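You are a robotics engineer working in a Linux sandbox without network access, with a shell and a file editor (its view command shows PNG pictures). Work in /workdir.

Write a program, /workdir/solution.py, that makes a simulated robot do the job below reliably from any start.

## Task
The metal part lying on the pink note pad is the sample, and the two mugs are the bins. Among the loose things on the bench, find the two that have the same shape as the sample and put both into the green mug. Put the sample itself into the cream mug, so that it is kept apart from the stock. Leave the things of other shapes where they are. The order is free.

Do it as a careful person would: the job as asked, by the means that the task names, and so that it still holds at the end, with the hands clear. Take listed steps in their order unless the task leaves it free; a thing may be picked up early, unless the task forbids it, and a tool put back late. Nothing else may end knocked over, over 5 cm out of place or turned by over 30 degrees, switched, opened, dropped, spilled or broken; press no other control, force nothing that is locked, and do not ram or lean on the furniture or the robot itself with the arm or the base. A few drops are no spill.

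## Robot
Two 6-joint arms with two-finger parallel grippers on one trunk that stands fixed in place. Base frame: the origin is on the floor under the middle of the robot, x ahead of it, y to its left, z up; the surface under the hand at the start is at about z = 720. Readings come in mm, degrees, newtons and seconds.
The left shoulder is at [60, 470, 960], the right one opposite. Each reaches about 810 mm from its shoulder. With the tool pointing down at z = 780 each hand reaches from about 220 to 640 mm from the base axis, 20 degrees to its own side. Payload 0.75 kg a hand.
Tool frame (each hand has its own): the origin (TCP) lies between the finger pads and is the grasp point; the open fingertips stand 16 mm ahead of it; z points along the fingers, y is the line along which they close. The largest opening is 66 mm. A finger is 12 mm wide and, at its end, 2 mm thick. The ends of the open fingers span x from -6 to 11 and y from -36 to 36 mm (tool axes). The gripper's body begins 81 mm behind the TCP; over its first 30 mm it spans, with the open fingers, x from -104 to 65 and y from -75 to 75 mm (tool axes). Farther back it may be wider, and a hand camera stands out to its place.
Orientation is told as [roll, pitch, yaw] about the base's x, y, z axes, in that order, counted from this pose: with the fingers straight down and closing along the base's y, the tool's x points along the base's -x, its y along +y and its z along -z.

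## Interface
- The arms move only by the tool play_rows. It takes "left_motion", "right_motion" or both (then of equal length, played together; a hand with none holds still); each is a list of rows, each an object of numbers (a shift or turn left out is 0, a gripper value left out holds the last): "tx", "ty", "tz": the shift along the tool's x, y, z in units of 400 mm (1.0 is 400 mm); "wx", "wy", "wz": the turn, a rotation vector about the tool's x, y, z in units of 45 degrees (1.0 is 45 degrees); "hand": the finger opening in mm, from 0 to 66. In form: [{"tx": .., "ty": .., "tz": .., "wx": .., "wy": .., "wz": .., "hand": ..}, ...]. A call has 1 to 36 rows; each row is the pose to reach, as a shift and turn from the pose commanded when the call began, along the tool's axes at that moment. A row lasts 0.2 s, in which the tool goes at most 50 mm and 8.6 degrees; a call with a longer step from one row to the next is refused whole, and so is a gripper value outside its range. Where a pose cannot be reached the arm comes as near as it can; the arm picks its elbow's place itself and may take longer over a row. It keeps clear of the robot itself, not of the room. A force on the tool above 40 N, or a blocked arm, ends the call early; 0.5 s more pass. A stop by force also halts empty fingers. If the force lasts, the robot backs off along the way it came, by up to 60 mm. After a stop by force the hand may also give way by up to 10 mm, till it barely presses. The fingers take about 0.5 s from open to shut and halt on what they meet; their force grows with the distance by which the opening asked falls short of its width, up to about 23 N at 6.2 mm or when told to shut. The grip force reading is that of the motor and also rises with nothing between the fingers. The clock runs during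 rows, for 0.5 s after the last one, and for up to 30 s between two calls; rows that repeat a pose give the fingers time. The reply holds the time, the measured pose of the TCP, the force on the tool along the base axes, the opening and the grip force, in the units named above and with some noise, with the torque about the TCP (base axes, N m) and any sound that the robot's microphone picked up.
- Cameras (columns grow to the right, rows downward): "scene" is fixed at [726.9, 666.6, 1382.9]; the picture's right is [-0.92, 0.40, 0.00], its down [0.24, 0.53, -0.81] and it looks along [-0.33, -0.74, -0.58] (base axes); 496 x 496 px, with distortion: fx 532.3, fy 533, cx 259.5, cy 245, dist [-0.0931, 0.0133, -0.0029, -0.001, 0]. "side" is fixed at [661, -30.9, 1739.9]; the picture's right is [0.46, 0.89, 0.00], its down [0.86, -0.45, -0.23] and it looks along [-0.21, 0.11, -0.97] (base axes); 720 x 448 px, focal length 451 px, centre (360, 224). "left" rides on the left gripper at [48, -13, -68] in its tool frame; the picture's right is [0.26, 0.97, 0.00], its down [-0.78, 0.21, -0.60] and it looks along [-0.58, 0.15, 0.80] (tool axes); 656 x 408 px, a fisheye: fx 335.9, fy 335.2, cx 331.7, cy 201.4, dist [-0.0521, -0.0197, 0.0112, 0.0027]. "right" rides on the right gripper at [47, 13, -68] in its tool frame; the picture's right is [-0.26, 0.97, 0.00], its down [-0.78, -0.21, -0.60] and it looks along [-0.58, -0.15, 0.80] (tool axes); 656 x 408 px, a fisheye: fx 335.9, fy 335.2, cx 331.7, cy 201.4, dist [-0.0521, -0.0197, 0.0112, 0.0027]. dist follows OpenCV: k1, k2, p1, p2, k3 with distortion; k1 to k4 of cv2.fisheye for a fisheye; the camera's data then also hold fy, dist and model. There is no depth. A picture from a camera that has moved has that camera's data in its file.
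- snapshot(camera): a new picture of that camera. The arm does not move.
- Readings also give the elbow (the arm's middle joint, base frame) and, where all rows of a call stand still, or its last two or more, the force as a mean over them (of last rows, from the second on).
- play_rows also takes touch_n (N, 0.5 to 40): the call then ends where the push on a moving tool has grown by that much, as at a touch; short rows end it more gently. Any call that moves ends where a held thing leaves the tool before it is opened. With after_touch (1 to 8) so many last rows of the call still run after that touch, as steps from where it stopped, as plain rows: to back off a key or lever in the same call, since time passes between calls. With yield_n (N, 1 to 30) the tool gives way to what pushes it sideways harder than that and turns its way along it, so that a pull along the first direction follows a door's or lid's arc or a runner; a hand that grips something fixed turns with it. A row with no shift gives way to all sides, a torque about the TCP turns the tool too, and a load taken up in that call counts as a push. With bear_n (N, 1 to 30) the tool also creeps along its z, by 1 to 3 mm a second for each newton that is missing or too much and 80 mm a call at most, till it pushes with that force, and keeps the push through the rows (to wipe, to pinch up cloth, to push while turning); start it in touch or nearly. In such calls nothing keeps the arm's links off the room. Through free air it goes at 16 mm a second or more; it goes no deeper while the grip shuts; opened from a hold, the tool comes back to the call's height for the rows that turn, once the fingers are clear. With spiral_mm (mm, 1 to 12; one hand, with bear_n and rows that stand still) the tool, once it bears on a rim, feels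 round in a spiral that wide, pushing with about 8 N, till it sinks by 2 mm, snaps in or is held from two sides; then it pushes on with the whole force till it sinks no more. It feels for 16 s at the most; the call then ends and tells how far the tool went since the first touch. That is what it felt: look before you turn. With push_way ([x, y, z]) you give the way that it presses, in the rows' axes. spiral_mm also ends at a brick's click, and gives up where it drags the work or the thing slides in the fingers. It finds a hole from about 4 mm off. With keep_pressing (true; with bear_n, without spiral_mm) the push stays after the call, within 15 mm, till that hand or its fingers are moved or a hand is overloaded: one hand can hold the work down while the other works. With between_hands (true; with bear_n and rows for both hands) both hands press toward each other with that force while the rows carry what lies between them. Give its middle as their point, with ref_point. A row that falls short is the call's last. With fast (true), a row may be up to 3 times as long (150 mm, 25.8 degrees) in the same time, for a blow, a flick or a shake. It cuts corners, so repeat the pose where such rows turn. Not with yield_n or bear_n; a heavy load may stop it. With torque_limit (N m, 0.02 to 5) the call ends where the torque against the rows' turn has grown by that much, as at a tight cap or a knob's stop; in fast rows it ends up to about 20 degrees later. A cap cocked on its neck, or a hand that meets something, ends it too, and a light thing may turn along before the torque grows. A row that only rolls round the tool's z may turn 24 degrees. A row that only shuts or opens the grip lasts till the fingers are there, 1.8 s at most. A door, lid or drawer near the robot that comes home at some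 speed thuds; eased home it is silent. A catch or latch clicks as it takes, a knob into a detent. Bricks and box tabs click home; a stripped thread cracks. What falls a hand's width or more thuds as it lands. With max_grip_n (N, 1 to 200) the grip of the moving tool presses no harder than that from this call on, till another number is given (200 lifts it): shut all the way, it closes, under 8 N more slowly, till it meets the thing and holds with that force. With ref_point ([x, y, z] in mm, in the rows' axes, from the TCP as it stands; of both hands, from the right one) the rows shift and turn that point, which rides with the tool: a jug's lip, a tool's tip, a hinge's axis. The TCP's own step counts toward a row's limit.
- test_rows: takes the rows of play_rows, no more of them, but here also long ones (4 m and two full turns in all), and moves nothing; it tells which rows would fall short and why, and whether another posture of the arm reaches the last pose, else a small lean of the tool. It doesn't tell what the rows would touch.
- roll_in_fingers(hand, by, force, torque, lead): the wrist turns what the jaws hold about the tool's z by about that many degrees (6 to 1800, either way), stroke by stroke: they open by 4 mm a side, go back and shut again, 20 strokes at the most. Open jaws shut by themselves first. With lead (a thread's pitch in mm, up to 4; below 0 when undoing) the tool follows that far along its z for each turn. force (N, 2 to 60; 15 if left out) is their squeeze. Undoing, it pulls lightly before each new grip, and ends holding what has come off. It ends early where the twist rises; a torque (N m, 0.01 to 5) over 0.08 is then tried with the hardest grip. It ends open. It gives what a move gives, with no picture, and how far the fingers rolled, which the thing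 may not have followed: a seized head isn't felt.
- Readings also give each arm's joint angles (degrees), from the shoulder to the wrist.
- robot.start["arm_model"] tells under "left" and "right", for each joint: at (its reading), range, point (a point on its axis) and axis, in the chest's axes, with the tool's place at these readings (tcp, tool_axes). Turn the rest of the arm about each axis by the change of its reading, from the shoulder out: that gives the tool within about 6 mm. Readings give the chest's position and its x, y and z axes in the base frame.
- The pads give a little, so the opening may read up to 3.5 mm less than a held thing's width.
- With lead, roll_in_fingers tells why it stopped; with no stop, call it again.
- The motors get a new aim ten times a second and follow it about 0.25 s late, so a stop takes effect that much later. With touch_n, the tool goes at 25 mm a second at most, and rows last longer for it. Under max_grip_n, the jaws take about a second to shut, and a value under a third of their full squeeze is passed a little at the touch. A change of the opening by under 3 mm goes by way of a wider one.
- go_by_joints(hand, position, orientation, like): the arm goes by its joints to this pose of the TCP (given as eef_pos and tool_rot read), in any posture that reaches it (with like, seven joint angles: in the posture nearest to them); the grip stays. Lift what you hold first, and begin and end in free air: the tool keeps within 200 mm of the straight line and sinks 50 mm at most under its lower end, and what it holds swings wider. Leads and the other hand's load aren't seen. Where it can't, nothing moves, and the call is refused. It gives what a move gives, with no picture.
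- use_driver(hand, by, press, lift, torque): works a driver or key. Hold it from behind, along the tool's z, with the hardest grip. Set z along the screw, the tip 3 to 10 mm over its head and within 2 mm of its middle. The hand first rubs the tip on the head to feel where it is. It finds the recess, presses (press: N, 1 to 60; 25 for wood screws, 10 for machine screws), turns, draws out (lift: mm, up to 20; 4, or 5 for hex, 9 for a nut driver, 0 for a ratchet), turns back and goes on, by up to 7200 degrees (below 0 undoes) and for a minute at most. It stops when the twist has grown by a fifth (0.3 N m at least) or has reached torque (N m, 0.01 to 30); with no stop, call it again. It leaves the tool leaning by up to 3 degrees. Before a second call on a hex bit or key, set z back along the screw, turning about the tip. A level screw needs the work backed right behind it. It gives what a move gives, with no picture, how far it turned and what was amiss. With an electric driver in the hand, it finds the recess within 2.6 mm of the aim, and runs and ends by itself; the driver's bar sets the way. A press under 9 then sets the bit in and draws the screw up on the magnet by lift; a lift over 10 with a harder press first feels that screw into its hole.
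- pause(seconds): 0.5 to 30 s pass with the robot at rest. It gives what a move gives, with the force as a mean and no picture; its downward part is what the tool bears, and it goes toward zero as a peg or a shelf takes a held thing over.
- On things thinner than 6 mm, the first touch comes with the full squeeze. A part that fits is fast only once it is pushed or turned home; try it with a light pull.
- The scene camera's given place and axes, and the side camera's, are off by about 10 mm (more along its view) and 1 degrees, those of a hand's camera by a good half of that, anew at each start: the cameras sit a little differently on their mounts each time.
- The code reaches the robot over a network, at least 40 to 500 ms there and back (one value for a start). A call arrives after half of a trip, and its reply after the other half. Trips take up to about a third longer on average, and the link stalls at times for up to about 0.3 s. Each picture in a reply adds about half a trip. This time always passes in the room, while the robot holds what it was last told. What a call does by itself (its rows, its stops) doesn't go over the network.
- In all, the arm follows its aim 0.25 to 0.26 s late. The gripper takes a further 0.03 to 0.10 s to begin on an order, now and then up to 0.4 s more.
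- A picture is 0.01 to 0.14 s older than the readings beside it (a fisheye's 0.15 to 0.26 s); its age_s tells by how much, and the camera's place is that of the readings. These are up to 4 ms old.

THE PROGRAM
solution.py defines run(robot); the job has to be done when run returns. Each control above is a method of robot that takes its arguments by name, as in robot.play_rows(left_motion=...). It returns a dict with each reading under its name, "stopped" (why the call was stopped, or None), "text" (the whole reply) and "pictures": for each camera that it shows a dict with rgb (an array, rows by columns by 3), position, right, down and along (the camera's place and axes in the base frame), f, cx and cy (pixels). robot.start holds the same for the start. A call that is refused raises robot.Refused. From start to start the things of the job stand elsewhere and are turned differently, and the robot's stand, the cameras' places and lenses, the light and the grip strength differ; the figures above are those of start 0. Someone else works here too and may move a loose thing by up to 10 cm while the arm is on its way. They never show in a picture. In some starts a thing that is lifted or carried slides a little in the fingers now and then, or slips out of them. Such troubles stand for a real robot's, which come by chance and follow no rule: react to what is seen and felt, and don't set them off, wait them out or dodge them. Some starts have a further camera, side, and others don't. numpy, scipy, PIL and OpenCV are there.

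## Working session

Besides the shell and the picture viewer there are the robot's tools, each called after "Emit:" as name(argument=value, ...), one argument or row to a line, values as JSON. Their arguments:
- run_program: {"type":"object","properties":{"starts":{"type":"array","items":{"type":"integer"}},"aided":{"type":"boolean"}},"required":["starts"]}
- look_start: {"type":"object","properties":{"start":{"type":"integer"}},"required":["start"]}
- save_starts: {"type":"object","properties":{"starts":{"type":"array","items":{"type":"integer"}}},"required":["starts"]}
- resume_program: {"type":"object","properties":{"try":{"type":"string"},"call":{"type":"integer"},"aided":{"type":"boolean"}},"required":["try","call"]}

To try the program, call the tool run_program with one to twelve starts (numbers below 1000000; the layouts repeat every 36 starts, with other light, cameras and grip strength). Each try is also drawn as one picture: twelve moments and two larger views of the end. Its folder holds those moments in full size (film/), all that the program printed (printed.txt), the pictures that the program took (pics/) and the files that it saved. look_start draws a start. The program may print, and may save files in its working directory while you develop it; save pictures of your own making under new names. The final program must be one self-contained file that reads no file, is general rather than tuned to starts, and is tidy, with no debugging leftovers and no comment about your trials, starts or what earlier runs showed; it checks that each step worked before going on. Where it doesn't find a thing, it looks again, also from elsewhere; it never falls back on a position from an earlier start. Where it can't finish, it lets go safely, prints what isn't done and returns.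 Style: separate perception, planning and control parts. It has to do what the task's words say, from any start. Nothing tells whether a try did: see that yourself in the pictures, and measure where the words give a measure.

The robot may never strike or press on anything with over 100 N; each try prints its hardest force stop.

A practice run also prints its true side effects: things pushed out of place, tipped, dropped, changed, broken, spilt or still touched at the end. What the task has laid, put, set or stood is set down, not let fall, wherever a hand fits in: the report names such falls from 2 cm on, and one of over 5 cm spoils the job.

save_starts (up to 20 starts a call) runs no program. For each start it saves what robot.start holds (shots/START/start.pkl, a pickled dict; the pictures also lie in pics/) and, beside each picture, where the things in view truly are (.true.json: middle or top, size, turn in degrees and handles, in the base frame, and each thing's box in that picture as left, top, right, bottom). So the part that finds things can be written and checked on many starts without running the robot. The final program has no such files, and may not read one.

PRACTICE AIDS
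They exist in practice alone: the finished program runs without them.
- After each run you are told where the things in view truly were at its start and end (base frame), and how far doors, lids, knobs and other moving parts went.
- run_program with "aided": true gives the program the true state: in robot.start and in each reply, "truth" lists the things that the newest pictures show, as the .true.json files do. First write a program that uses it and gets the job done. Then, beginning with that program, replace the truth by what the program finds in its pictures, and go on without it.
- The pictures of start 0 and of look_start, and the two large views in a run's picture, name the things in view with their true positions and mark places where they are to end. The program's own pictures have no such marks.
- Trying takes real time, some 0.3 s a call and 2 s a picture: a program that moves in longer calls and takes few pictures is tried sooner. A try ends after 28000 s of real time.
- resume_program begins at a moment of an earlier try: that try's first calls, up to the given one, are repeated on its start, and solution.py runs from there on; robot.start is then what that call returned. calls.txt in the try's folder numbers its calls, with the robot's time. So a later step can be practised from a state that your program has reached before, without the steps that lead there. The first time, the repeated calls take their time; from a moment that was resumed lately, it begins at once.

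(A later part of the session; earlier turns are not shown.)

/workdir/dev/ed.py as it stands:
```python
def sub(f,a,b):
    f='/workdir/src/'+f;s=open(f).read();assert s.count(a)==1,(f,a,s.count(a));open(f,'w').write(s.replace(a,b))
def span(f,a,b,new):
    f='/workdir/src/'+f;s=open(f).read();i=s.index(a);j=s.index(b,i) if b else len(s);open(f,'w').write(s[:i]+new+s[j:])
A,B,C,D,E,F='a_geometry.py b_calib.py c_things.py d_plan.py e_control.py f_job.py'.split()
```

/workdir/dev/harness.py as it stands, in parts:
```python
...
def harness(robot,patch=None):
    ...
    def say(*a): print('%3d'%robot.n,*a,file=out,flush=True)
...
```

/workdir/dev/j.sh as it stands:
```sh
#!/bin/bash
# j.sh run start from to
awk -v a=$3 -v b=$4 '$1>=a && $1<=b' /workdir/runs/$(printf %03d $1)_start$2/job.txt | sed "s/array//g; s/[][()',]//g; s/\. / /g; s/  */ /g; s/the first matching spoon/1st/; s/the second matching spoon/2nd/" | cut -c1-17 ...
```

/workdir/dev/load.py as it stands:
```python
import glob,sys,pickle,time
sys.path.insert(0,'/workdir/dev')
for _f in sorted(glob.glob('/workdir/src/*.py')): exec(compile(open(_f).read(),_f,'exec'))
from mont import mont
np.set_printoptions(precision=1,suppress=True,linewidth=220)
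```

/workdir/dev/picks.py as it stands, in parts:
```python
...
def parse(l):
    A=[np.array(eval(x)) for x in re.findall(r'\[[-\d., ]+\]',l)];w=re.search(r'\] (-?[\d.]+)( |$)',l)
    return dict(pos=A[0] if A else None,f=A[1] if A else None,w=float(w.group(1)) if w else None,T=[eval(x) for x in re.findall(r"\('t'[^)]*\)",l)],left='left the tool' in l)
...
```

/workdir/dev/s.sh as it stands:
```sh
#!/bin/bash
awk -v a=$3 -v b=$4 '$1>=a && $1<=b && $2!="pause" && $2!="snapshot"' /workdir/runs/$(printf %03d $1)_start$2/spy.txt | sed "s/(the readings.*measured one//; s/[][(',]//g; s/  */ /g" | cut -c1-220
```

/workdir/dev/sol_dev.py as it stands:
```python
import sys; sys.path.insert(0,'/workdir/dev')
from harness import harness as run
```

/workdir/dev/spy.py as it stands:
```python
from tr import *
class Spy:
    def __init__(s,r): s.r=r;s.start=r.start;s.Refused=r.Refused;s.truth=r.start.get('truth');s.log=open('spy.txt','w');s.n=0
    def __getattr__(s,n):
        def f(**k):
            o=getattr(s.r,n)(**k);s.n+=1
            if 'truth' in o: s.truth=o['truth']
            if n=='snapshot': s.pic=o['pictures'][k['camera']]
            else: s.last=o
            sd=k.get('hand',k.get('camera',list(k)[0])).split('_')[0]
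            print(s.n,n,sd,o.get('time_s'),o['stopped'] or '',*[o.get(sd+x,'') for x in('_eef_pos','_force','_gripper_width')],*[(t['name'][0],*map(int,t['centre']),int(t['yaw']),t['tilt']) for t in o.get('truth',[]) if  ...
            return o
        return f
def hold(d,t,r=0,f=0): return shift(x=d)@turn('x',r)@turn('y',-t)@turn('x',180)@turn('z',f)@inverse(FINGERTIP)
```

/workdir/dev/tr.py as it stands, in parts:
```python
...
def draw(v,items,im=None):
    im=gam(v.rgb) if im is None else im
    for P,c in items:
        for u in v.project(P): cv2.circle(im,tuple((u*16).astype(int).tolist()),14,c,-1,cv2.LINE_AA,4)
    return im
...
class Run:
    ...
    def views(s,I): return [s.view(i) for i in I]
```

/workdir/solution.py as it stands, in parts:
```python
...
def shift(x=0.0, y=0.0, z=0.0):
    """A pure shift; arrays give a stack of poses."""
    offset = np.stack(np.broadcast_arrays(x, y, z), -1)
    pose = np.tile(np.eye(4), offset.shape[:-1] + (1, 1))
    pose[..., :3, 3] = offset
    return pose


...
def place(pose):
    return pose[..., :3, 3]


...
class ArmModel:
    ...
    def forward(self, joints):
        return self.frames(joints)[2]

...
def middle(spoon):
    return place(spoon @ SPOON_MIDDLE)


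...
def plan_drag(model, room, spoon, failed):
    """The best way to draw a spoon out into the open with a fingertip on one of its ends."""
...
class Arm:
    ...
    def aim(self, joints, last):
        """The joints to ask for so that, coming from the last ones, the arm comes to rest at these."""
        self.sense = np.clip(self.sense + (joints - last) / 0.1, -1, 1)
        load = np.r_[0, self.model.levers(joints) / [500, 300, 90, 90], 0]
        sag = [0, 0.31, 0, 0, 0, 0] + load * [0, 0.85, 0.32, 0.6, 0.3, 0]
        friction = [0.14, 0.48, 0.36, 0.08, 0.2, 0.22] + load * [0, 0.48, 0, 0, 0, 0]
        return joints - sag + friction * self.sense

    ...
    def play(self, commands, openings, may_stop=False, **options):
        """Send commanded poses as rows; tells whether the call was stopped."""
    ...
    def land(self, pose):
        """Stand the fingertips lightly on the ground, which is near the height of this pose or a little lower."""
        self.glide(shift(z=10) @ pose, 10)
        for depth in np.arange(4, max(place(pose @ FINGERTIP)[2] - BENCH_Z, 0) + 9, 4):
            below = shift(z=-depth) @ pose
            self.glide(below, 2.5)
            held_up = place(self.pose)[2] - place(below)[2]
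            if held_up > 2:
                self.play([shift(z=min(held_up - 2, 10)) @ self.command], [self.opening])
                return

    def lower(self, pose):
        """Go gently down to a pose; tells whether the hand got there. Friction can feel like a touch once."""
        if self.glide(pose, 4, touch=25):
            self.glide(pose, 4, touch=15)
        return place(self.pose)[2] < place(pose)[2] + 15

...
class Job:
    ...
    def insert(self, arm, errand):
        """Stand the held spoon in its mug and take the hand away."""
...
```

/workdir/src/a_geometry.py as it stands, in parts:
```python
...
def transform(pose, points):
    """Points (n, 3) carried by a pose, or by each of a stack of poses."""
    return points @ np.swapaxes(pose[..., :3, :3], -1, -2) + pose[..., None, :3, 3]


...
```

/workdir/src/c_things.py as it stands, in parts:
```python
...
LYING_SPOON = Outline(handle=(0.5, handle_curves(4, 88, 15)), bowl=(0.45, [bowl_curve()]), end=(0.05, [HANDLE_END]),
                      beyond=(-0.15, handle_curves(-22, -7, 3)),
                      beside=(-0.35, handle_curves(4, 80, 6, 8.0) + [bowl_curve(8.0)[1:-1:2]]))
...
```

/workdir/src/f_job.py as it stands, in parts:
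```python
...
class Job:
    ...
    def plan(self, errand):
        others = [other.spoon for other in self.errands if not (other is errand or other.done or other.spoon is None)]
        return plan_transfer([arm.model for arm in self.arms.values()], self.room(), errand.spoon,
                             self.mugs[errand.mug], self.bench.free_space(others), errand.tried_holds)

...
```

Emit:
run_program(
  starts=[33,35,108,109],
)

```text
start 33: the program ran to its end; ended at 363 s after 256 calls; force stops 2, the hardest at 40 N; side effects: none; picture: runs/018_start33/film.png
truly, at the start (base frame, mm): teaspoon middle [322.0, 209.0, 727.0], turned 7.0 degrees; mug middle [449.0, 89.0, 767.0], turned 167.0 degrees; teaspoon middle [397.0, -47.0, 727.0], turned 7.0 degrees; teaspoon middle [395.0, -220.0, 736.0], turned -90.0 degrees; mug middle [574.0, -152.0, 767.0], turned -157.0 degrees; pencil middle [260.0, 100.0, 724.0], turned -5.0 degrees; room key middle [315.0, 20.0, 721.0], turned -90.0 degrees; marker pen middle [300.0, 290.0, 729.0], turned -10.0 degrees; usb stick middle [245.0, -170.0, 724.0], turned -90.0 degrees; sticky notes middle [395.0, -220.0, 725.0], turned -90.0 degrees; front left coiled white cable wide plug middle [606.0, 189.0, 735.0], turned 36.0 degrees; coiled ivory cable small plug middle [618.0, 104.0, 732.0], turned -163.0 degrees; front left coiled white cable middle [626.0, 188.0, 727.0]; front left coiled white cable small plug middle [630.0, 211.0, 734.0], turned 56.0 degrees; coiled ivory cable middle [637.0, 126.0, 727.0]; coiled ivory cable wide plug middle [658.0, 121.0, 735.0], turned -150.0 degrees
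truly, at the end (base frame, mm): teaspoon middle [458.0, 66.0, 790.0], turned 72.0 degrees; mug middle [449.0, 89.0, 767.0], turned 167.0 degrees; teaspoon middle [469.0, 115.0, 795.0], turned -87.0 degrees; teaspoon middle [591.0, -123.0, 791.0], turned -97.0 degrees; mug middle [574.0, -152.0, 767.0], turned -157.0 degrees; marker pen middle [300.0, 290.0, 729.0], turned -10.0 degrees; sticky notes middle [399.0, -219.0, 725.0], turned -90.0 degrees
truly, parts that move: right lamp switch turns from -7 (shut) to 7 (open) degrees: 7 at the start, 7 to 7 on the way, 7 at the end; left lamp switch turns from -7 (shut) to 7 (open) degrees: -7 at the start, -7 to -7 on the way, -7 at the end
Setback: the left arm stopped: stopped in row 2 (left hand): the force on the tool passed its limit at 40 N (the readings are from after the stop); the commanded pose is now the measured one.
Setback: the left arm stopped: stopped in row 2 (left hand): the force on the tool passed its limit at 40 N (the readings are from after the stop); the commanded pose is now the measured one.
Done: the sample into the cream mug.
Done: the first matching spoon into the green mug.
Done: the second matching spoon into the green mug.

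start 35: the program ran to its end; ended at 345 s after 227 calls; force stops 0; side effects: none; picture: runs/018_start35/film.png
truly, at the start (base frame, mm): teaspoon middle [285.0, 160.0, 727.0], turned -81.0 degrees; mug middle [599.0, 26.0, 767.0], turned 1.0 degrees; teaspoon middle [315.0, -66.0, 727.0], turned 141.0 degrees; teaspoon middle [495.0, -270.0, 736.0], turned -90.0 degrees; mug middle [687.0, -184.0, 767.0], turned 135.0 degrees; pencil middle [360.0, 50.0, 724.0], turned -5.0 degrees; marker pen middle [400.0, 240.0, 729.0], turned -10.0 degrees; room key middle [415.0, -30.0, 721.0], turned -90.0 degrees; usb stick middle [345.0, -220.0, 724.0], turned -90.0 degrees
truly, at the end (base frame, mm): teaspoon middle [600.0, 20.0, 790.0], turned 146.0 degrees; mug middle [599.0, 26.0, 767.0], turned 1.0 degrees; teaspoon middle [592.0, 29.0, 785.0], turned 167.0 degrees; teaspoon middle [715.0, -185.0, 789.0], turned -150.0 degrees; mug middle [687.0, -184.0, 767.0], turned 135.0 degrees; marker pen middle [400.0, 240.0, 729.0], turned -10.0 degrees; usb stick middle [345.0, -220.0, 724.0], turned -90.0 degrees; sticky notes middle [503.0, -270.0, 725.0], turned -91.0 degrees
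truly, parts that move: left bench drawer slides from 0 (shut) to 360 (open) mm: 0 at the start, 0 to 0 on the way, 0 at the end; right bench drawer slides from 0 (shut) to 360 (open) mm: 0 at the start, 0 to 0 on the way, 0 at the end; right lamp switch turns from -7 (shut) to 7 (open) degrees: 7 at the start, 7 to 7 on the way, 7 at the end; left lamp switch turns from -7 (shut) to 7 (open) degrees: -7 at the start, -7 to -7 on the way, -7 at the end; fan speed dial turns from 0 (shut) to 240 (open) degrees: 0 at the start, 0 to 0 on the way, 0 at the end
Setback: the second matching spoon is no longer under the hand.
Done: the sample into the cream mug.
Done: the first matching spoon into the green mug.
Done: the second matching spoon into the green mug.

start 108: the program ran to its end; ended at 331 s after 217 calls; force stops 0; side effects: none; picture: runs/018_start108/film.png
truly, at the start (base frame, mm): teaspoon middle [462.0, 207.0, 727.0], turned 1.0 degrees; mug middle [612.0, 229.0, 767.0], turned -75.0 degrees; teaspoon middle [316.0, -15.0, 727.0], turned -151.0 degrees; teaspoon middle [495.0, -170.0, 736.0], turned -90.0 degrees; mug middle [652.0, -118.0, 767.0], turned 48.0 degrees; pencil middle [360.0, 150.0, 724.0], turned -5.0 degrees; room key middle [415.0, 70.0, 721.0], turned -90.0 degrees; usb stick middle [345.0, -120.0, 724.0], turned -90.0 degrees; marker pen middle [400.0, 340.0, 729.0], turned -10.0 degrees; sticky notes middle [495.0, -170.0, 725.0], turned -90.0 degrees; front left coiled white cable wide plug middle [706.0, 239.0, 735.0], turned 36.0 degrees; coiled ivory cable small plug middle [718.0, 154.0, 732.0], turned -163.0 degrees; front left coiled white cable middle [726.0, 238.0, 727.0]
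truly, at the end (base frame, mm): teaspoon middle [607.0, 229.0, 787.0], turned 139.0 degrees; mug middle [612.0, 229.0, 767.0], turned -75.0 degrees; teaspoon middle [626.0, 253.0, 790.0], turned -146.0 degrees; teaspoon middle [658.0, -119.0, 791.0], turned -152.0 degrees; mug middle [652.0, -118.0, 767.0], turned 48.0 degrees; marker pen middle [400.0, 340.0, 729.0], turned -10.0 degrees
truly, parts that move: left bench drawer slides from 0 (shut) to 360 (open) mm: 0 at the start, 0 to 0 on the way, 0 at the end; right bench drawer slides from 0 (shut) to 360 (open) mm: 0 at the start, 0 to 0 on the way, 0 at the end
Done: the sample into the cream mug.
Done: the first matching spoon into the green mug.
Done: the second matching spoon into the green mug.

start 109: the program ran to its end; ended at 367 s after 256 calls; force stops 1, the hardest at 40 N; side effects: none; picture: runs/018_start109/film.png
truly, at the start (base frame, mm): teaspoon middle [319.0, 224.0, 727.0], turned -179.0 degrees; mug middle [547.0, 195.0, 767.0], turned -169.0 degrees; teaspoon middle [281.0, -8.0, 727.0], turned 9.0 degrees; teaspoon middle [495.0, -170.0, 736.0], turned -90.0 degrees; mug middle [632.0, -131.0, 767.0], turned 11.0 degrees; pencil middle [360.0, 150.0, 724.0], turned -5.0 degrees; usb stick middle [345.0, -120.0, 724.0], turned -90.0 degrees; room key middle [415.0, 70.0, 721.0], turned -90.0 degrees; marker pen middle [400.0, 340.0, 729.0], turned -10.0 degrees; sticky notes middle [495.0, -170.0, 725.0], turned -90.0 degrees
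truly, at the end (base frame, mm): teaspoon middle [581.0, 204.0, 788.0], turned -164.0 degrees; mug middle [547.0, 195.0, 767.0], turned -169.0 degrees; teaspoon middle [581.0, 212.0, 790.0], turned -152.0 degrees; teaspoon middle [622.0, -113.0, 791.0], turned -116.0 degrees; mug middle [632.0, -131.0, 767.0], turned 11.0 degrees; marker pen middle [400.0, 340.0, 729.0], turned -10.0 degrees
truly, parts that move: left bench drawer slides from 0 (shut) to 360 (open) mm: 0 at the start, 0 to 0 on the way, 0 at the end; right bench drawer slides from 0 (shut) to 360 (open) mm: 0 at the start, 0 to 0 on the way, 0 at the end
Setback: the left arm stopped: stopped (left hand): the force on the tool passed its limit at 40 N (the readings are from after the stop); the commanded pose is now the measured one.
Done: the sample into the cream mug.
Done: the first matching spoon into the green mug.
Done: the second matching spoon into the green mug.
```

```bash
cd /workdir/runs; cp ../solution.py ../dev/sol_fallback.py; ls 018_start33; head -5 018_start33/calls.txt | cut -c1-300; grep -n -i -B8 -A4 "stop" 018_start33/calls.txt | cut -c1-220 | head -60
```

```text
calls.txt
film
film.png
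pics
printed.txt
solution.py
1 1.9 s go_by_joints
2 3.6 s go_by_joints
3 4.8 s pause
4 4.8 s snapshot
5 6.3 s go_by_joints
```

View /workdir/runs/018_start33/film.png

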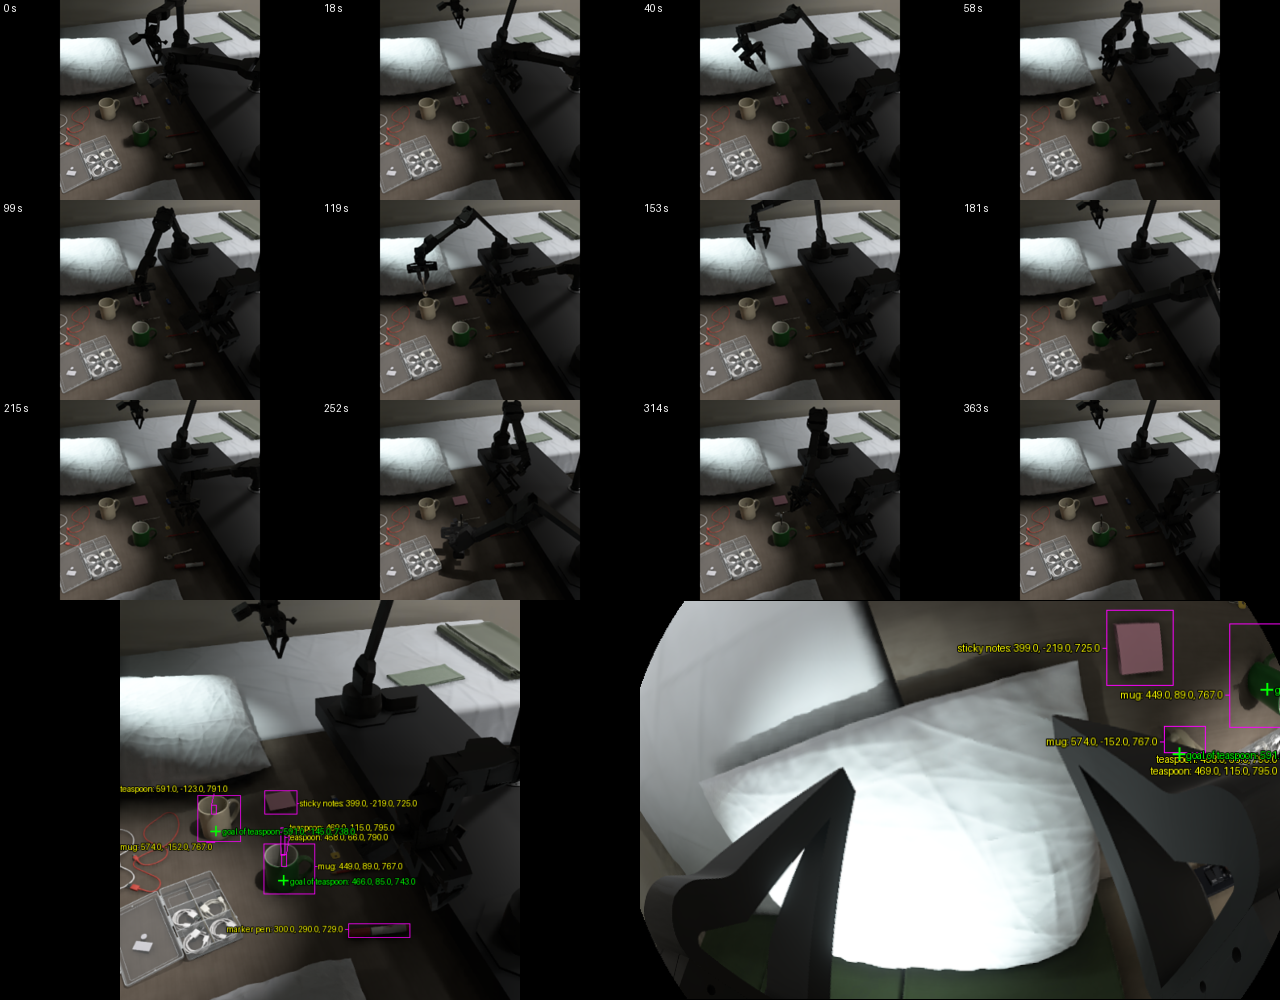

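```bash
cd /workdir; cp dev/sol_dev.py solution.py; for s in 33 109; do awk '{printf "%s%s", substr($4,1,2), (NR%10==0? "|"NR" ":" ")}' runs/018_start$s/calls.txt | sed 's/go /g/g; s/pa sn /L/g; s/pl /r/g'; echo; done; cat dev/picks.py
```

```text
ggLgLgpa sn|10 gLgLgLgo|20 gLgLgLgo|30 ggLgLgpa sn|40 gLgLgLgo|50 gLgLgLgo|60 LgLrgLpl|70 rrrrrggggpa|80 sn rLgrLrpl|90 rrggggLgpa|100 sn ggLgggpa sn|110 gLrgLrrpl|120 rrrrrgLgpa|130 sn rggggLrpl|140 rrrrrrgLgo|150 gLrgLrrpl|160 rrrgggggpa sn|170 rLgrLrrpl|180 rgggLgLgo|190 LgLgLggo|200 LggLgggpa|210 sn gLrggLpl|220 rrrrrgggggo|230 LrLgrLpl|240 rrrggLggpa|250 sn ggLg
ggLgLgpa sn|10 gLgLgLgo|20 gLgLgLgo|30 ggLgLgpa sn|40 gLgLgLgo|50 gLgLgLgo|60 LgLrggpa sn|70 rrrrrrggggo|80 LrLgrLpl|90 rrrggggLgo|100 gLggLgggo|110 LgLrgLpl|120 rrrrrgggrpl|130 rrrrggLgpa|140 sn rgLrrrrpl|150 rggrrrrrrgo|160 gLggLrgpa|170 sn rrrrrrgggo|180 ggLrLgrpa|190 sn rrrrgggpa sn|200 ggLggLgpa|210 sn gLrgLrpl|220 rrrrggggpa sn|230 rLgrLrrpl|240 rggggLgpa sn|250 ggLgg
import sys,re,glob,numpy as np
def parse(l):
    A=[np.array(eval(x)) for x in re.findall(r'\[[-\d., ]+\]',l)];w=re.search(r'\] (-?[\d.]+)( |$)',l)
    return dict(pos=A[0] if A else None,f=A[1] if A else None,w=float(w.group(1)) if w else None,T=[eval(x) for x in re.findall(r"\('t'[^)]*\)",l)],left='left the tool' in l)
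for d in sorted(sum([glob.glob(f'/workdir/runs/{int(a):03d}_*') for a in sys.argv[1:]],[])):
    S=[None]+[parse(l.strip()) for l in open(d+'/spy.txt')];J=open(d+'/job.txt').read().splitlines();print(d[14:]);plan=''
    for k,l in enumerate(J):
        if ' plan ' in l: plan=l[l.index(' d')-1:] if ' d' in l else ''
        if ' land ' in l and 'spoon_below' in J[k-1]:
            n=int(l.split()[0]);p=S[n]['pos'];near=lambda m:min(S[m]['T'],key=lambda t:np.linalg.norm(np.array(t[1:4])-p)) if S[m]['T'] else None
            ws=[];m=n+1
            while m<len(S) and len(ws)<7:
                if S[m]['w'] is not None and S[m]['w']<60:
                    if S[m]['w']>15: break
                    ws.append(S[m]['w'])
                m+=1
            a,b,c=near(n),near(n+1),near(n+2)
            print('  %3d %-34s w0 %.1f'%(n,plan.replace('z0.0 ',''),S[n]['w']),'z',a and a[3],'tilt',a and (a[5],b[5],c[5]),'moved',a and np.array(b[1:5])-a[1:5],'F',S[n]['f'][2],S[n+1]['f'][2],ws)
```

Emit:
run_program(
  starts=[33,109],
  aided=true,
)

```text
start 33: the program ran to its end; ended at 384 s after 276 calls; force stops 0; side effects: none; picture: runs/019_start33/film.png
truly, at the start (base frame, mm): teaspoon middle [322.0, 209.0, 727.0], turned 7.0 degrees; mug middle [449.0, 89.0, 767.0], turned 167.0 degrees; teaspoon middle [397.0, -47.0, 727.0], turned 7.0 degrees; teaspoon middle [395.0, -220.0, 736.0], turned -90.0 degrees; mug middle [574.0, -152.0, 767.0], turned -157.0 degrees; pencil middle [260.0, 100.0, 724.0], turned -5.0 degrees; room key middle [315.0, 20.0, 721.0], turned -90.0 degrees; marker pen middle [300.0, 290.0, 729.0], turned -10.0 degrees; usb stick middle [245.0, -170.0, 724.0], turned -90.0 degrees; sticky notes middle [395.0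, -220.0, 725.0], turned -90.0 degrees; front left coiled white cable wide plug middle [606.0, 189.0, 735.0], turned 36.0 degrees; coiled ivory cable small plug middle [618.0, 104.0, 732.0], turned -163.0 degrees; front left coiled white cable middle [626.0, 188.0, 727.0]; front left coiled white cable small plug middle [630.0, 211.0, 734.0], turned 56.0 degrees; coiled ivory cable middle [637.0, 126.0, 727.0]; coiled ivory cable wide plug middle [658.0, 121.0, 735.0], turned -150.0 degrees
truly, at the end (base frame, mm): teaspoon middle [466.0, 62.0, 792.0], turned 98.0 degrees; mug middle [449.0, 89.0, 767.0], turned 167.0 degrees; teaspoon middle [464.0, 115.0, 795.0], turned -97.0 degrees; teaspoon middle [591.0, -125.0, 790.0], turned -92.0 degrees; mug middle [574.0, -152.0, 767.0], turned -157.0 degrees; marker pen middle [300.0, 290.0, 729.0], turned -10.0 degrees; sticky notes middle [400.0, -219.0, 725.0], turned -90.0 degrees
truly, parts that move: right lamp switch turns from -7 (shut) to 7 (open) degrees: 7 at the start, 7 to 7 on the way, 7 at the end; left lamp switch turns from -7 (shut) to 7 (open) degrees: -7 at the start, -7 to -7 on the way, -7 at the end
129 the first matching spoon is no longer under the hand.
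140 the left arm has no way there: it found no way there; nothing moved.

start 109: the program ran to its end; ended at 288 s after 202 calls; force stops 0; side effects: none; picture: runs/019_start109/film.png
truly, at the start (base frame, mm): teaspoon middle [319.0, 224.0, 727.0], turned -179.0 degrees; mug middle [547.0, 195.0, 767.0], turned -169.0 degrees; teaspoon middle [281.0, -8.0, 727.0], turned 9.0 degrees; teaspoon middle [495.0, -170.0, 736.0], turned -90.0 degrees; mug middle [632.0, -131.0, 767.0], turned 11.0 degrees; pencil middle [360.0, 150.0, 724.0], turned -5.0 degrees; usb stick middle [345.0, -120.0, 724.0], turned -90.0 degrees; room key middle [415.0, 70.0, 721.0], turned -90.0 degrees; marker pen middle [400.0, 340.0, 729.0], turned -10.0 degrees; sticky notes middle [495.0, -170.0, 725.0], turned -90.0 degrees
truly, at the end (base frame, mm): teaspoon middle [582.0, 211.0, 790.0], turned -153.0 degrees; mug middle [547.0, 195.0, 767.0], turned -169.0 degrees; teaspoon middle [580.0, 198.0, 787.0], turned -176.0 degrees; teaspoon middle [623.0, -114.0, 791.0], turned -116.0 degrees; mug middle [632.0, -131.0, 767.0], turned 11.0 degrees; marker pen middle [400.0, 340.0, 729.0], turned -10.0 degrees
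truly, parts that move: left bench drawer slides from 0 (shut) to 360 (open) mm: 0 at the start, 0 to 0 on the way, 0 at the end; right bench drawer slides from 0 (shut) to 360 (open) mm: 0 at the start, 0 to 0 on the way, 0 at the end
```

```bash
cd /workdir/dev; cat > forces.py <<'E'
import sys,re,glob,numpy as np
from picks import parse
rows=[]
for d in sorted(glob.glob('/workdir/runs/*')):
    if int(d[14:17]) not in eval(__import__('os').environ['R']): continue
    try: SL=[None]+open(d+'/spy.txt').read().splitlines()
    except: continue
    S=[None]+[parse(l.strip()) for l in SL[1:]];J=open(d+'/job.txt').read().splitlines();plan=''
    for k,l in enumerate(J):
        if ' plan ' in l: plan=l[l.index(' d')-1:].split(' via')[0] if ' d' in l else ''
        if ' land ' in l:
            n=int(l.split()[0])
            rows.append((np.linalg.norm(S[n+1]['f']),d[14:],n,'pick' if 'spoon_below' in J[k-1] else 'set',plan.replace('z0.0 ',''),S[n]['pos'].round(),S[n-1]['f'].round(),S[n]['f'].round(),S[n+1]['f'].round(),(S[n+1]['pos']-S[n]['pos']).round(1),'STOP' if 'stopped' in SL[n+1] else ''))
print(len(rows),[np.percentile([np.linalg.norm(r[i]) for r in rows],[10,50,90,100]).round() for i in (6,7,8)])
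for r in sorted(rows,key=lambda r:-r[0]-100*len(r[-1]))[:16]: print(*r[1:])
E
R="range(14,20)" python forces.py | sed 's/\. / /g; s/\.\]/]/g; s/  */ /g'; ./j.sh 19 33 110 175; ./s.sh 19 33 129 143
```

```text
133 [array([14., 22., 28., 39]), array([11., 18., 22., 28]), array([ 7., 13., 19., 27])]
017_start32 120 pick r d40 t25 r-0 [278 -66 734] [ -4 -16 19] [ -7 -15 13] [-0 1 -2] [-1.3 1.7 0 ] STOP
015_start17 143 pick r d40 t0 r-0 [467 -86 736] [-13 -12 8] [-18 -16 9] [-19 -18 7] [2.1 0.2 0 ] 
015_start11 190 pick l d47 t0 r-0 [285 -63 736] [-12 26 10] [-8 18 8] [-10 22 7] [ 1.3 -0.2 -0.2] 
017_start29 121 pick l d47 t25 r-0 [352 -76 738] [-12 18 10] [-9 14 7] [-12 17 7] [ 0.3 -0.4 0 ] 
019_start109 169 pick l d47 t0 r-0 F [260 -11 737] [-9 23 13] [-10 24 10] [-8 19 8] [ 0.3 -0.9 0 ] 
015_start14 228 pick l d47 t20 r-0 [386 -3 734] [-12 19 13] [-10 16 9] [-10 18 7] [ 0.4 -0.9 0 ] 
015_start17 294 pick l d47 t20 r-0 [310 -70 735] [-8 19 12] [-2 7 7] [-8 19 5] [-0.6 -0.6 0.4] 
015_start11 98 pick r d47 t10 r-0 [ 446 -188 746] [-15 -12 14] [-16 -13 9] [-15 -13 8] [0.3 0.9 0 ] 
015_start11 120 pick r d47 t15 r-0 F [ 446 -198 748] [-16 -13 18] [-12 -10 10] [-16 -11 8] [0.3 0.7 0.4] 
016_start26 73 pick r d47 t10 r-0 [ 445 -135 747] [-13 -12 12] [-6 -6 7] [-13 -14 6] [ 0.2 0.9 -0.1] 
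015_start14 99 pick r d47 t5 r-0 [ 544 -192 747] [-21 -12 10] [-10 -6 7] [17 9 7] [1.8 1.5 0.1] 
015_start21 191 pick l d55 t-30 r-0 [222 231 737] [-9 13 27] [-7 8 16] [-10 8 15] [ 0.4 -0.4 0 ] 
015_start20 130 set r d47 t10 r-0 [ 444 -188 746] [-14 -9 11] [-12 -10 8] [-14 -12 7] [0.9 0.1 0.3] 
014_start19 300 pick l d47 t-25 r-0 [233 243 738] [-14 18 30] [-11 14 17] [-9 9 15] [ 0.4 -1.3 0.3] 
015_start20 284 pick l d40 t5 r-0 [403 178 736] [-16 12 13] [-15 12 13] [-14 10 9] [ 2.2 -1 0 ] 
014_start8 171 pick l d47 z1.1 t5 r6 [344 -29 738] [-13 20 10] [-11 18 8] [-10 15 7] [ 0.3 -0.7 -0.7] 
111 find_spoons 27-28 392 -49 727 y7 p10.43
117 find_spoons 29-30 391 -49 728 y7 p10.46
117 plan 1st 4.6 l d47 z0.0 t15 r-0 F
125 find_spoons 31-32 318 207 728 y7 p10.58
129 spoon_below 33-33 None -1 1 0 0 2.
129 PRINT Setback: 1st is no longer under the hand.
130 release 5.8 -12.5 -7.1
132 plan 1st 5.3 l d47 z0.0 t-5 r-0 
138 find_spoons 34-35 246 235 728 y5 p10.55
138 plan 1st 13.4 l d47 z0.0 t-20 r-0 F via 360 200 20
138 plan 1st 13.4 l d47 z0.0 t-20 r-0 F via 360 200 20
140 PRINT Setback: the left arm has no way there: it found no way there; nothing moved.
140 plan 1st 13.4 l d47 z0.0 t-20 r-0 F via 360 200 20
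146 find_spoons 36-37 245 235 727 y5 p-00.49
151 spoon_below 38-38 248 235 727 y5 p0 59 43 15 -1 5.
155 land -1.2 1.4 1.2 721.7 -9.6 13.5 17.3
163 land -0.2 0 1.7 721.7 -10.9 7.6 11.8
164 release -3.2 1.1 9.7
166 plan 1st 2.2 l d47 z0.0 t10 r-0 
172 find_spoons 39-40 360 200 729 y18 p-00.54
130 play_rows left 181.1 287.7 194.5 784.3 5.8 -12.5 -7.1 39.9 t 251 236 727 5 13) m 449 89 767 167 0) t 397 -47 727 7 0) t 591 -125 790 -92 66) m 574 -152 767 -157 0)
131 play_rows left 182.6 281.7 195.3 832.4 -0.4 2.5 -9.4 39.9 t 251 236 727 5 13) m 449 89 767 167 0) t 397 -47 727 7 0) t 591 -125 790 -92 66) m 574 -152 767 -157 0)
132 play_rows left 183.6 282.0 194.8 833.6 -0.8 2.1 -8.3 66.1 t 251 236 727 5 13) m 449 89 767 167 0) t 397 -47 727 7 0) t 591 -125 790 -92 66) m 574 -152 767 -157 0)
133 go_by_joints left 185.6 377.9 198.5 865.5 -16.5 9.3 -0.8 66.1 t 251 236 727 5 13) m 449 89 767 167 0) t 397 -47 727 7 0) t 591 -125 790 -92 66) m 574 -152 767 -157 0)
136 go_by_joints left 188.3 375.1 278.8 847.4 14.0 -3.1 -5.1 66.1 t 251 236 727 5 13) m 449 89 767 167 0) t 397 -47 727 7 0) t 591 -125 790 -92 66) m 574 -152 767 -157 0)
139 go_by_joints left 193.2 269.8 273.9 917.4 12.2 -4.5 0.7 66.1 t 251 236 727 5 13) m 449 89 767 167 0) t 397 -47 727 7 0) t 591 -125 790 -92 66) m 574 -152 767 -157 0)
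140 go_by_joints left 194.4 224.6 285.9 931.0 9.6 -4.6 2.8 66.1 t 251 236 727 5 13) m 449 89 767 167 0) t 397 -47 727 7 0) t 591 -125 790 -92 66) m 574 -152 767 -157 0)
141 go_by_joints left 197.4 239.4 136.1 850.0 -8.6 17.5 1.1 66.1 t 251 236 727 5 13) m 449 89 767 167 0) t 397 -47 727 7 0) t 591 -125 790 -92 66) m 574 -152 767 -157 0)
```

```bash
cd /workdir/dev; python - <<'E'
from ed import *
span(E,"            held_up = place","    def lower",'''            if place(self.pose)[2] > place(below)[2] + 2:
                self.relax()
                return

    def relax(self):
        """Stop pushing against the joints' friction, so that the hand only rests on what it touches."""
        self.sense[:] = 0
        self.play([shift(z=-3) @ self.model.forward(self.aim(self.joints, self.joints))], [self.opening])

''')
E
cat > sol_drag.py <<'E'
import sys; sys.path.insert(0,'/workdir/dev')
from harness import *
def patch(robot,say):
    pt,wo=load.plan_transfer,load.way_out;S={'n':0}
    def plan(models,room,spoon,mug,fs,failed):
        if mug.colour=='green' and S['n']<2 and 225<middle(spoon)[0]<330:
            for tx in (200,208,215):
                load.way_out=lambda *a:shift(x=tx-middle(spoon)[0])
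                r=min([load.plan_drag(m,room,spoon,[]) for m in models],key=lambda t:t.cost);load.way_out=wo
                if np.isfinite(r.cost): return r
        return pt(models,room,spoon,mug,fs,failed)
    load.plan_transfer=plan
    d=Job.drag
    def drag(s,a,e,t): S['n']+=1;d(s,a,e,t);say('dragged')
    Job.drag=drag
    p=Job.prepare
    def prep(s): p(s);s.errands.reverse()
    Job.prepare=prep
def run(robot): harness(robot,patch)
E
cp sol_drag.py ../solution.py
```

```text
(no output)
```

Emit:
run_program(
  starts=[35,28],
  aided=true,
)

```text
start 35: the program ran to its end; ended at 3828 s after 2847 calls; force stops 0; side effects: teaspoon on the floor; teaspoon on the floor; teaspoon was dropped, not set down; teaspoon was dropped, not set down; picture: runs/020_start35/film.png
truly, at the start (base frame, mm): teaspoon middle [285.0, 160.0, 727.0], turned -81.0 degrees; mug middle [599.0, 26.0, 767.0], turned 1.0 degrees; teaspoon middle [315.0, -66.0, 727.0], turned 141.0 degrees; teaspoon middle [495.0, -270.0, 736.0], turned -90.0 degrees; mug middle [687.0, -184.0, 767.0], turned 135.0 degrees; pencil middle [360.0, 50.0, 724.0], turned -5.0 degrees; marker pen middle [400.0, 240.0, 729.0], turned -10.0 degrees; room key middle [415.0, -30.0, 721.0], turned -90.0 degrees; usb stick middle [345.0, -220.0, 724.0], turned -90.0 degrees
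truly, at the end (base frame, mm): teaspoon middle [199.0, 185.0, 7.0], turned 128.0 degrees; mug middle [599.0, 26.0, 767.0], turned 1.0 degrees; teaspoon middle [305.0, -185.0, 7.0], turned 120.0 degrees; teaspoon middle [712.0, -180.0, 791.0], turned -131.0 degrees; mug middle [687.0, -184.0, 767.0], turned 135.0 degrees; marker pen middle [400.0, 240.0, 729.0], turned -10.0 degrees; usb stick middle [345.0, -220.0, 724.0], turned -90.0 degrees; sticky notes middle [501.0, -268.0, 725.0], turned -92.0 degrees
truly, parts that move: left bench drawer slides from 0 (shut) to 360 (open) mm: 0 at the start, 0 to 0 on the way, 0 at the end; right bench drawer slides from 0 (shut) to 360 (open) mm: 0 at the start, 0 to 0 on the way, 0 at the end; right lamp switch turns from -7 (shut) to 7 (open) degrees: 7 at the start, 7 to 7 on the way, 7 at the end; left lamp switch turns from -7 (shut) to 7 (open) degrees: -7 at the start, -7 to -7 on the way, -7 at the end; fan speed dial turns from 0 (shut) to 240 (open) degrees: 0 at the start, 0 to 0 on the way, 0 at the end
2847 NOT done: the second matching spoon into the green mug.
2847 NOT done: the first matching spoon into the green mug.

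start 28: the program ran to its end; ended at 372 s after 277 calls; force stops 0; side effects: none; picture: runs/020_start28/film.png
truly, at the start (base frame, mm): teaspoon middle [424.0, 245.0, 727.0], turned -39.0 degrees; mug middle [489.0, 122.0, 767.0], turned -7.0 degrees; teaspoon middle [244.0, 38.0, 727.0], turned -107.0 degrees; teaspoon middle [395.0, -170.0, 736.0], turned -90.0 degrees; mug middle [430.0, 20.0, 767.0], turned 179.0 degrees; sticky notes middle [395.0, -170.0, 725.0], turned -90.0 degrees; usb stick middle [245.0, -120.0, 724.0], turned -90.0 degrees; room key middle [315.0, 70.0, 721.0], turned -90.0 degrees; marker pen middle [300.0, 340.0, 729.0], turned -10.0 degrees; pencil middle [260.0, 150.0, 724.0], turned -5.0 degrees; front left coiled white cable wide plug middle [606.0, 239.0, 735.0], turned 36.0 degrees; front left coiled white cable small plug middle [630.0, 261.0, 734.0], turned 56.0 degrees; front left coiled white cable middle [626.0, 238.0, 727.0]; coiled ivory cable small plug middle [618.0, 154.0, 732.0], turned -163.0 degrees; coiled ivory cable middle [637.0, 176.0, 727.0]; back left coiled white cable small plug middle [666.0, 258.0, 737.0], turned 152.0 degrees
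truly, at the end (base frame, mm): teaspoon middle [463.0, 104.0, 791.0], turned 71.0 degrees; mug middle [489.0, 122.0, 767.0], turned -7.0 degrees; teaspoon middle [487.0, 111.0, 789.0], turned 100.0 degrees; teaspoon middle [448.0, 41.0, 790.0], turned -87.0 degrees; mug middle [430.0, 20.0, 767.0], turned 179.0 degrees; marker pen middle [300.0, 340.0, 729.0], turned -10.0 degrees
truly, parts that move: right lamp switch turns from -7 (shut) to 7 (open) degrees: 7 at the start, 7 to 7 on the way, 7 at the end; left lamp switch turns from -7 (shut) to 7 (open) degrees: -7 at the start, -7 to -7 on the way, -7 at the end
```

```bash
cd /workdir/dev; ./j.sh 20 35 55 80; ./s.sh 20 35 68 78 | cut -c1-150; ./j.sh 20 28 55 135
```

```text
 59 bundle 33 86 51 93 173 77 68 83 76 18 123 59 99 106 82 73 77 52
 59 find_mugs 0-17 cream 696 -190 816 132 green 576 32 815 0
 59 find_spoons 0-17 279 163 726 y-80 p10.60 311 -62 726 y141 p10.58 492 -266 737 y-89 p-00.48
 59 plan 2nd DRAG 7.9 r d14 z-0.2 t5 r2 via 200 -62 141
 65 find_spoons 18-19 311 -62 726 y141 p-00.57 278 167 723 y-80 p2 OVER0.53
 70 spoon_below 20-20 310 -62 726 y142 p0 61 44 25 -0 6.
 74 land 0.4 2.4 1.3 721.1 3.7 5.2 1.4
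 78 dragged
 78 plan 2nd 14.9 r d40 z0.0 t25 r-0 
68 go_by_joints right 99.5 362.1 -101.8 780.1 -4.1 -3.8 4.2 34.0 t 285 160 727 -81 0) m 599 26 767 1 0) t 315 -66 727 141 0) t 495 -270 736 -90 1) m 6
71 play_rows right 102.2 362.0 -101.3 779.6 2.5 5.2 3.9 0.0 t 285 160 727 -81 0) m 599 26 767 1 0) t 315 -66 727 141 0) t 495 -270 736 -90 1) m 687 -1
72 play_rows right 103.9 357.9 -99.0 743.0 -8.7 -11.0 5.4 0.0 t 285 160 727 -81 0) m 599 26 767 1 0) t 315 -66 727 141 0) t 495 -270 736 -90 1) m 687 
73 play_rows right 106.0 359.6 -96.0 735.5 -8.9 -12.4 14.0 0.0 t 285 160 727 -81 0) m 599 26 767 1 0) t 316 -64 727 142 4) t 495 -270 736 -90 1) m 687
74 play_rows right 106.9 359.9 -95.5 735.5 3.7 5.2 1.4 0.0 t 285 160 727 -81 0) m 599 26 767 1 0) t 317 -64 727 142 4) t 495 -270 736 -90 1) m 687 -18
75 play_rows right 108.2 360.6 -94.9 735.8 -9.9 -11.8 12.7 0.0 t 285 160 727 -81 0) m 599 26 767 1 0) t 317 -63 727 142 4) t 495 -270 736 -90 1) m 687
76 play_rows right 113.8 251.1 -94.3 733.1 8.3 11.9 -6.7 0.0 t 285 160 727 -81 0) m 599 26 767 1 0) t 127 -38 156 -55 3) t 495 -270 736 -90 1) m 687 -
77 play_rows right 115.3 251.5 -95.6 779.5 3.0 4.9 -8.3 0.0 t 285 160 727 -81 0) m 599 26 767 1 0) t 305 -185 7 120 18) t 495 -270 736 -90 1) m 687 -1
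78 play_rows right 116.6 251.2 -95.5 780.6 4.6 6.3 -8.0 65.8 t 285 160 727 -81 0) m 599 26 767 1 0) t 305 -185 7 120 18) t 495 -270 736 -90 1) m 687 -
 59 bundle 36 100 42 67 104 76 92 65 58 5 81 46 112 135 88 81 91 65
 59 find_mugs 0-17 cream 444 25 814 180 green 466 129 815 354
 59 find_spoons 0-17 239 39 727 y-106 p00.70 417 248 727 y-36 p-00.47 393 -168 735 y-89 p20.35
 59 plan 2nd 5.1 l d47 z0.0 t5 r-0 F
 67 find_spoons 18-19 416 250 725 y-37 p-10.46
 71 spoon_below 20-20 419 249 725 y-38 p-1 63 30 0 0 6.
 75 land -0.2 0.4 -0.9 719.1 3.4 -2.4 5.6
 81 bring_over 4.5 bend 1 tip 2 10 18 pitch 69
 85 mug_has_moved 21-21 green False -0 -0 0 0.66
 88 measure_hold 21-22 d48 z1.6 t6 r2 F d49 z2.0 t5 r-5 F 0.45 42 67 31 40 24 -2 -23 6
 89 bring_over 3.8 bend 1 tip 4 10 18 pitch 70
 92 measure_hold 23-23 d49 z2.0 t5 r-5 F d50 z2.4 t3 r9 F 0.52 77 40 42 42 41 -1 -41 5
 92 mug_has_moved 23-23 green False 0 -0 -0 0.64
 94 release -10.6 3.6 5.2
108 find_mugs 24-26 cream 444 25 814 183 green 465 129 814 354
108 standing_spoons 24-26 460 108 789 y69 p-60 OVER35 70 29 2 -5.
108 find_spoons 24-26 
108 plan 1st DRAG 2.8 l d116 z1.4 t17 r-25 F via 200 39 -105
114 find_spoons 27-28 239 39 723 y-106 p10.59
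118 spoon_below 29-29 237 37 723 y-106 p0 19 41 0 0 4.
122 land 0.3 -2.9 3.1 724.5 -5.1 10.7 2.6
126 dragged
126 plan 1st DRAG 31.2 l d14 z-2.7 t17 r-25 via 259 39 -106
132 find_spoons 30-31 207 37 727 y-106 p00.65 153 -97 739 y94 p-00.42
132 plan 1st DRAG 30.7 l d14 z1.0 t5 r-19 via 247 36 -105
```

View /workdir/runs/020_start35/film.png

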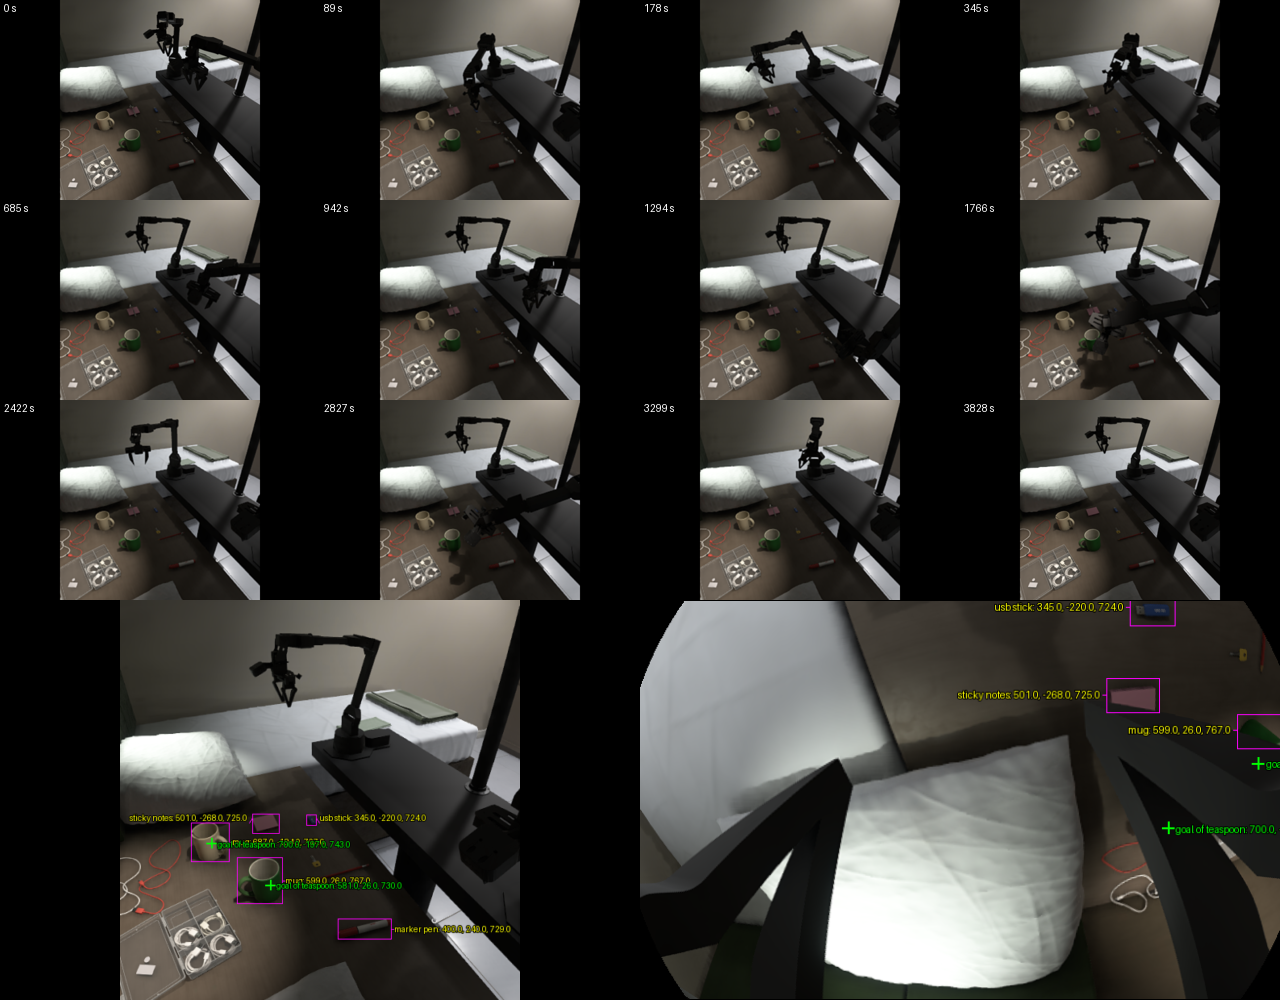

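```bash
cd /workdir/dev; ./j.sh 20 28 133 175; ./s.sh 20 28 119 146 | awk '{print $1,$2,$5,$6,$7,"F",$8,$9,$10,"|",$25,$26,$27,$28,$29}' | grep play; python - <<'E'
from tr import *
R=Run('20_28');c=[c for c in R.calls if c[0]=='find_spoons' and c[1]==[30,31]][0];V=R.views([30,31])
cv2.imwrite('m1.png',np.hstack([draw(v,[(transform(p,LYING_SPOON.points[:52:2]),(0,255,0)) for p in c[3]]) for v in V]))
E
rm -rf ../runs/020_start35/pics; df -h /workdir | tail -1
```

```text
137 spoon_below 32-32 206 38 727 y-106 p0 72 0 37 0 1.
141 land 0.4 -1.9 0.3 721.3 0.5 0.8 3.8
145 dragged
145 plan 1st 3.9 l d47 z1.1 t15 r-6 
151 find_spoons 33-34 
158 find_spoons 35-36 206 34 727 y-107 p10.49
158 plan 1st DRAG 34.3 l d14 z0.9 t6 r-19 via 245 33 -106
162 spoon_below 37-37 205 35 727 y-107 p1 64 0 41 -1 2.
166 land -0.6 -0.5 0.4 721.3 -3.2 4.5 4.9
170 dragged
170 plan 1st 4.0 l d47 z1.1 t15 r-6 
119 play_rows 244.1 -7.8 777.8 F -7.0 11.0 3.5 | 244 38 727 -107 0)
120 play_rows 229.4 -14.7 744.0 F -4.9 12.1 6.5 | 244 38 727 -107 0)
121 play_rows 229.1 -16.5 736.6 F -7.6 14.8 12.3 | 245 36 729 -107 13)
122 play_rows 229.3 -17.0 736.8 F -5.1 10.7 2.6 | 245 36 728 -107 13)
123 play_rows 230.5 -18.5 736.3 F -6.6 13.2 9.9 | 245 35 729 -107 14)
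124 play_rows 196.3 -17.5 736.8 F 11.3 -18.1 -5.8 | 211 36 729 -107 13)
125 play_rows 195.0 -17.7 780.9 F 8.6 -16.4 -10.1 | 211 36 727 -107 13)
126 play_rows 194.3 -16.5 781.1 F 10.1 -18.4 -8.7 | 211 36 727 -107 13)
133 play_rows 251.0 191.3 880.4 F 12.1 -10.0 -2.1 | 211 36 727 -107 13)
138 play_rows 236.3 82.2 780.2 F -7.6 12.5 4.2 | 211 36 727 -107 13)
139 play_rows 226.9 82.2 744.7 F 3.3 -4.1 5.3 | 211 36 727 -107 13)
140 play_rows 227.2 81.4 734.3 F -5.3 7.9 13.3 | 210 35 727 -107 4)
141 play_rows 227.5 81.0 734.4 F 0.5 0.8 3.8 | 210 35 727 -108 3)
142 play_rows 228.4 79.7 734.2 F -5.5 11.1 10.8 | 211 34 727 -108 9)
143 play_rows 261.6 76.7 731.7 F -16.1 15.9 11.7 | 209 34 727 -108 5)
144 play_rows 261.8 77.3 775.8 F 9.2 -14.9 -10.1 | 209 34 727 -108 5)
145 play_rows 260.9 78.5 776.0 F 4.5 -6.4 -8.5 | 209 34 727 -108 5)
/dev/vda        252G  5.2G   76G   7% /
```

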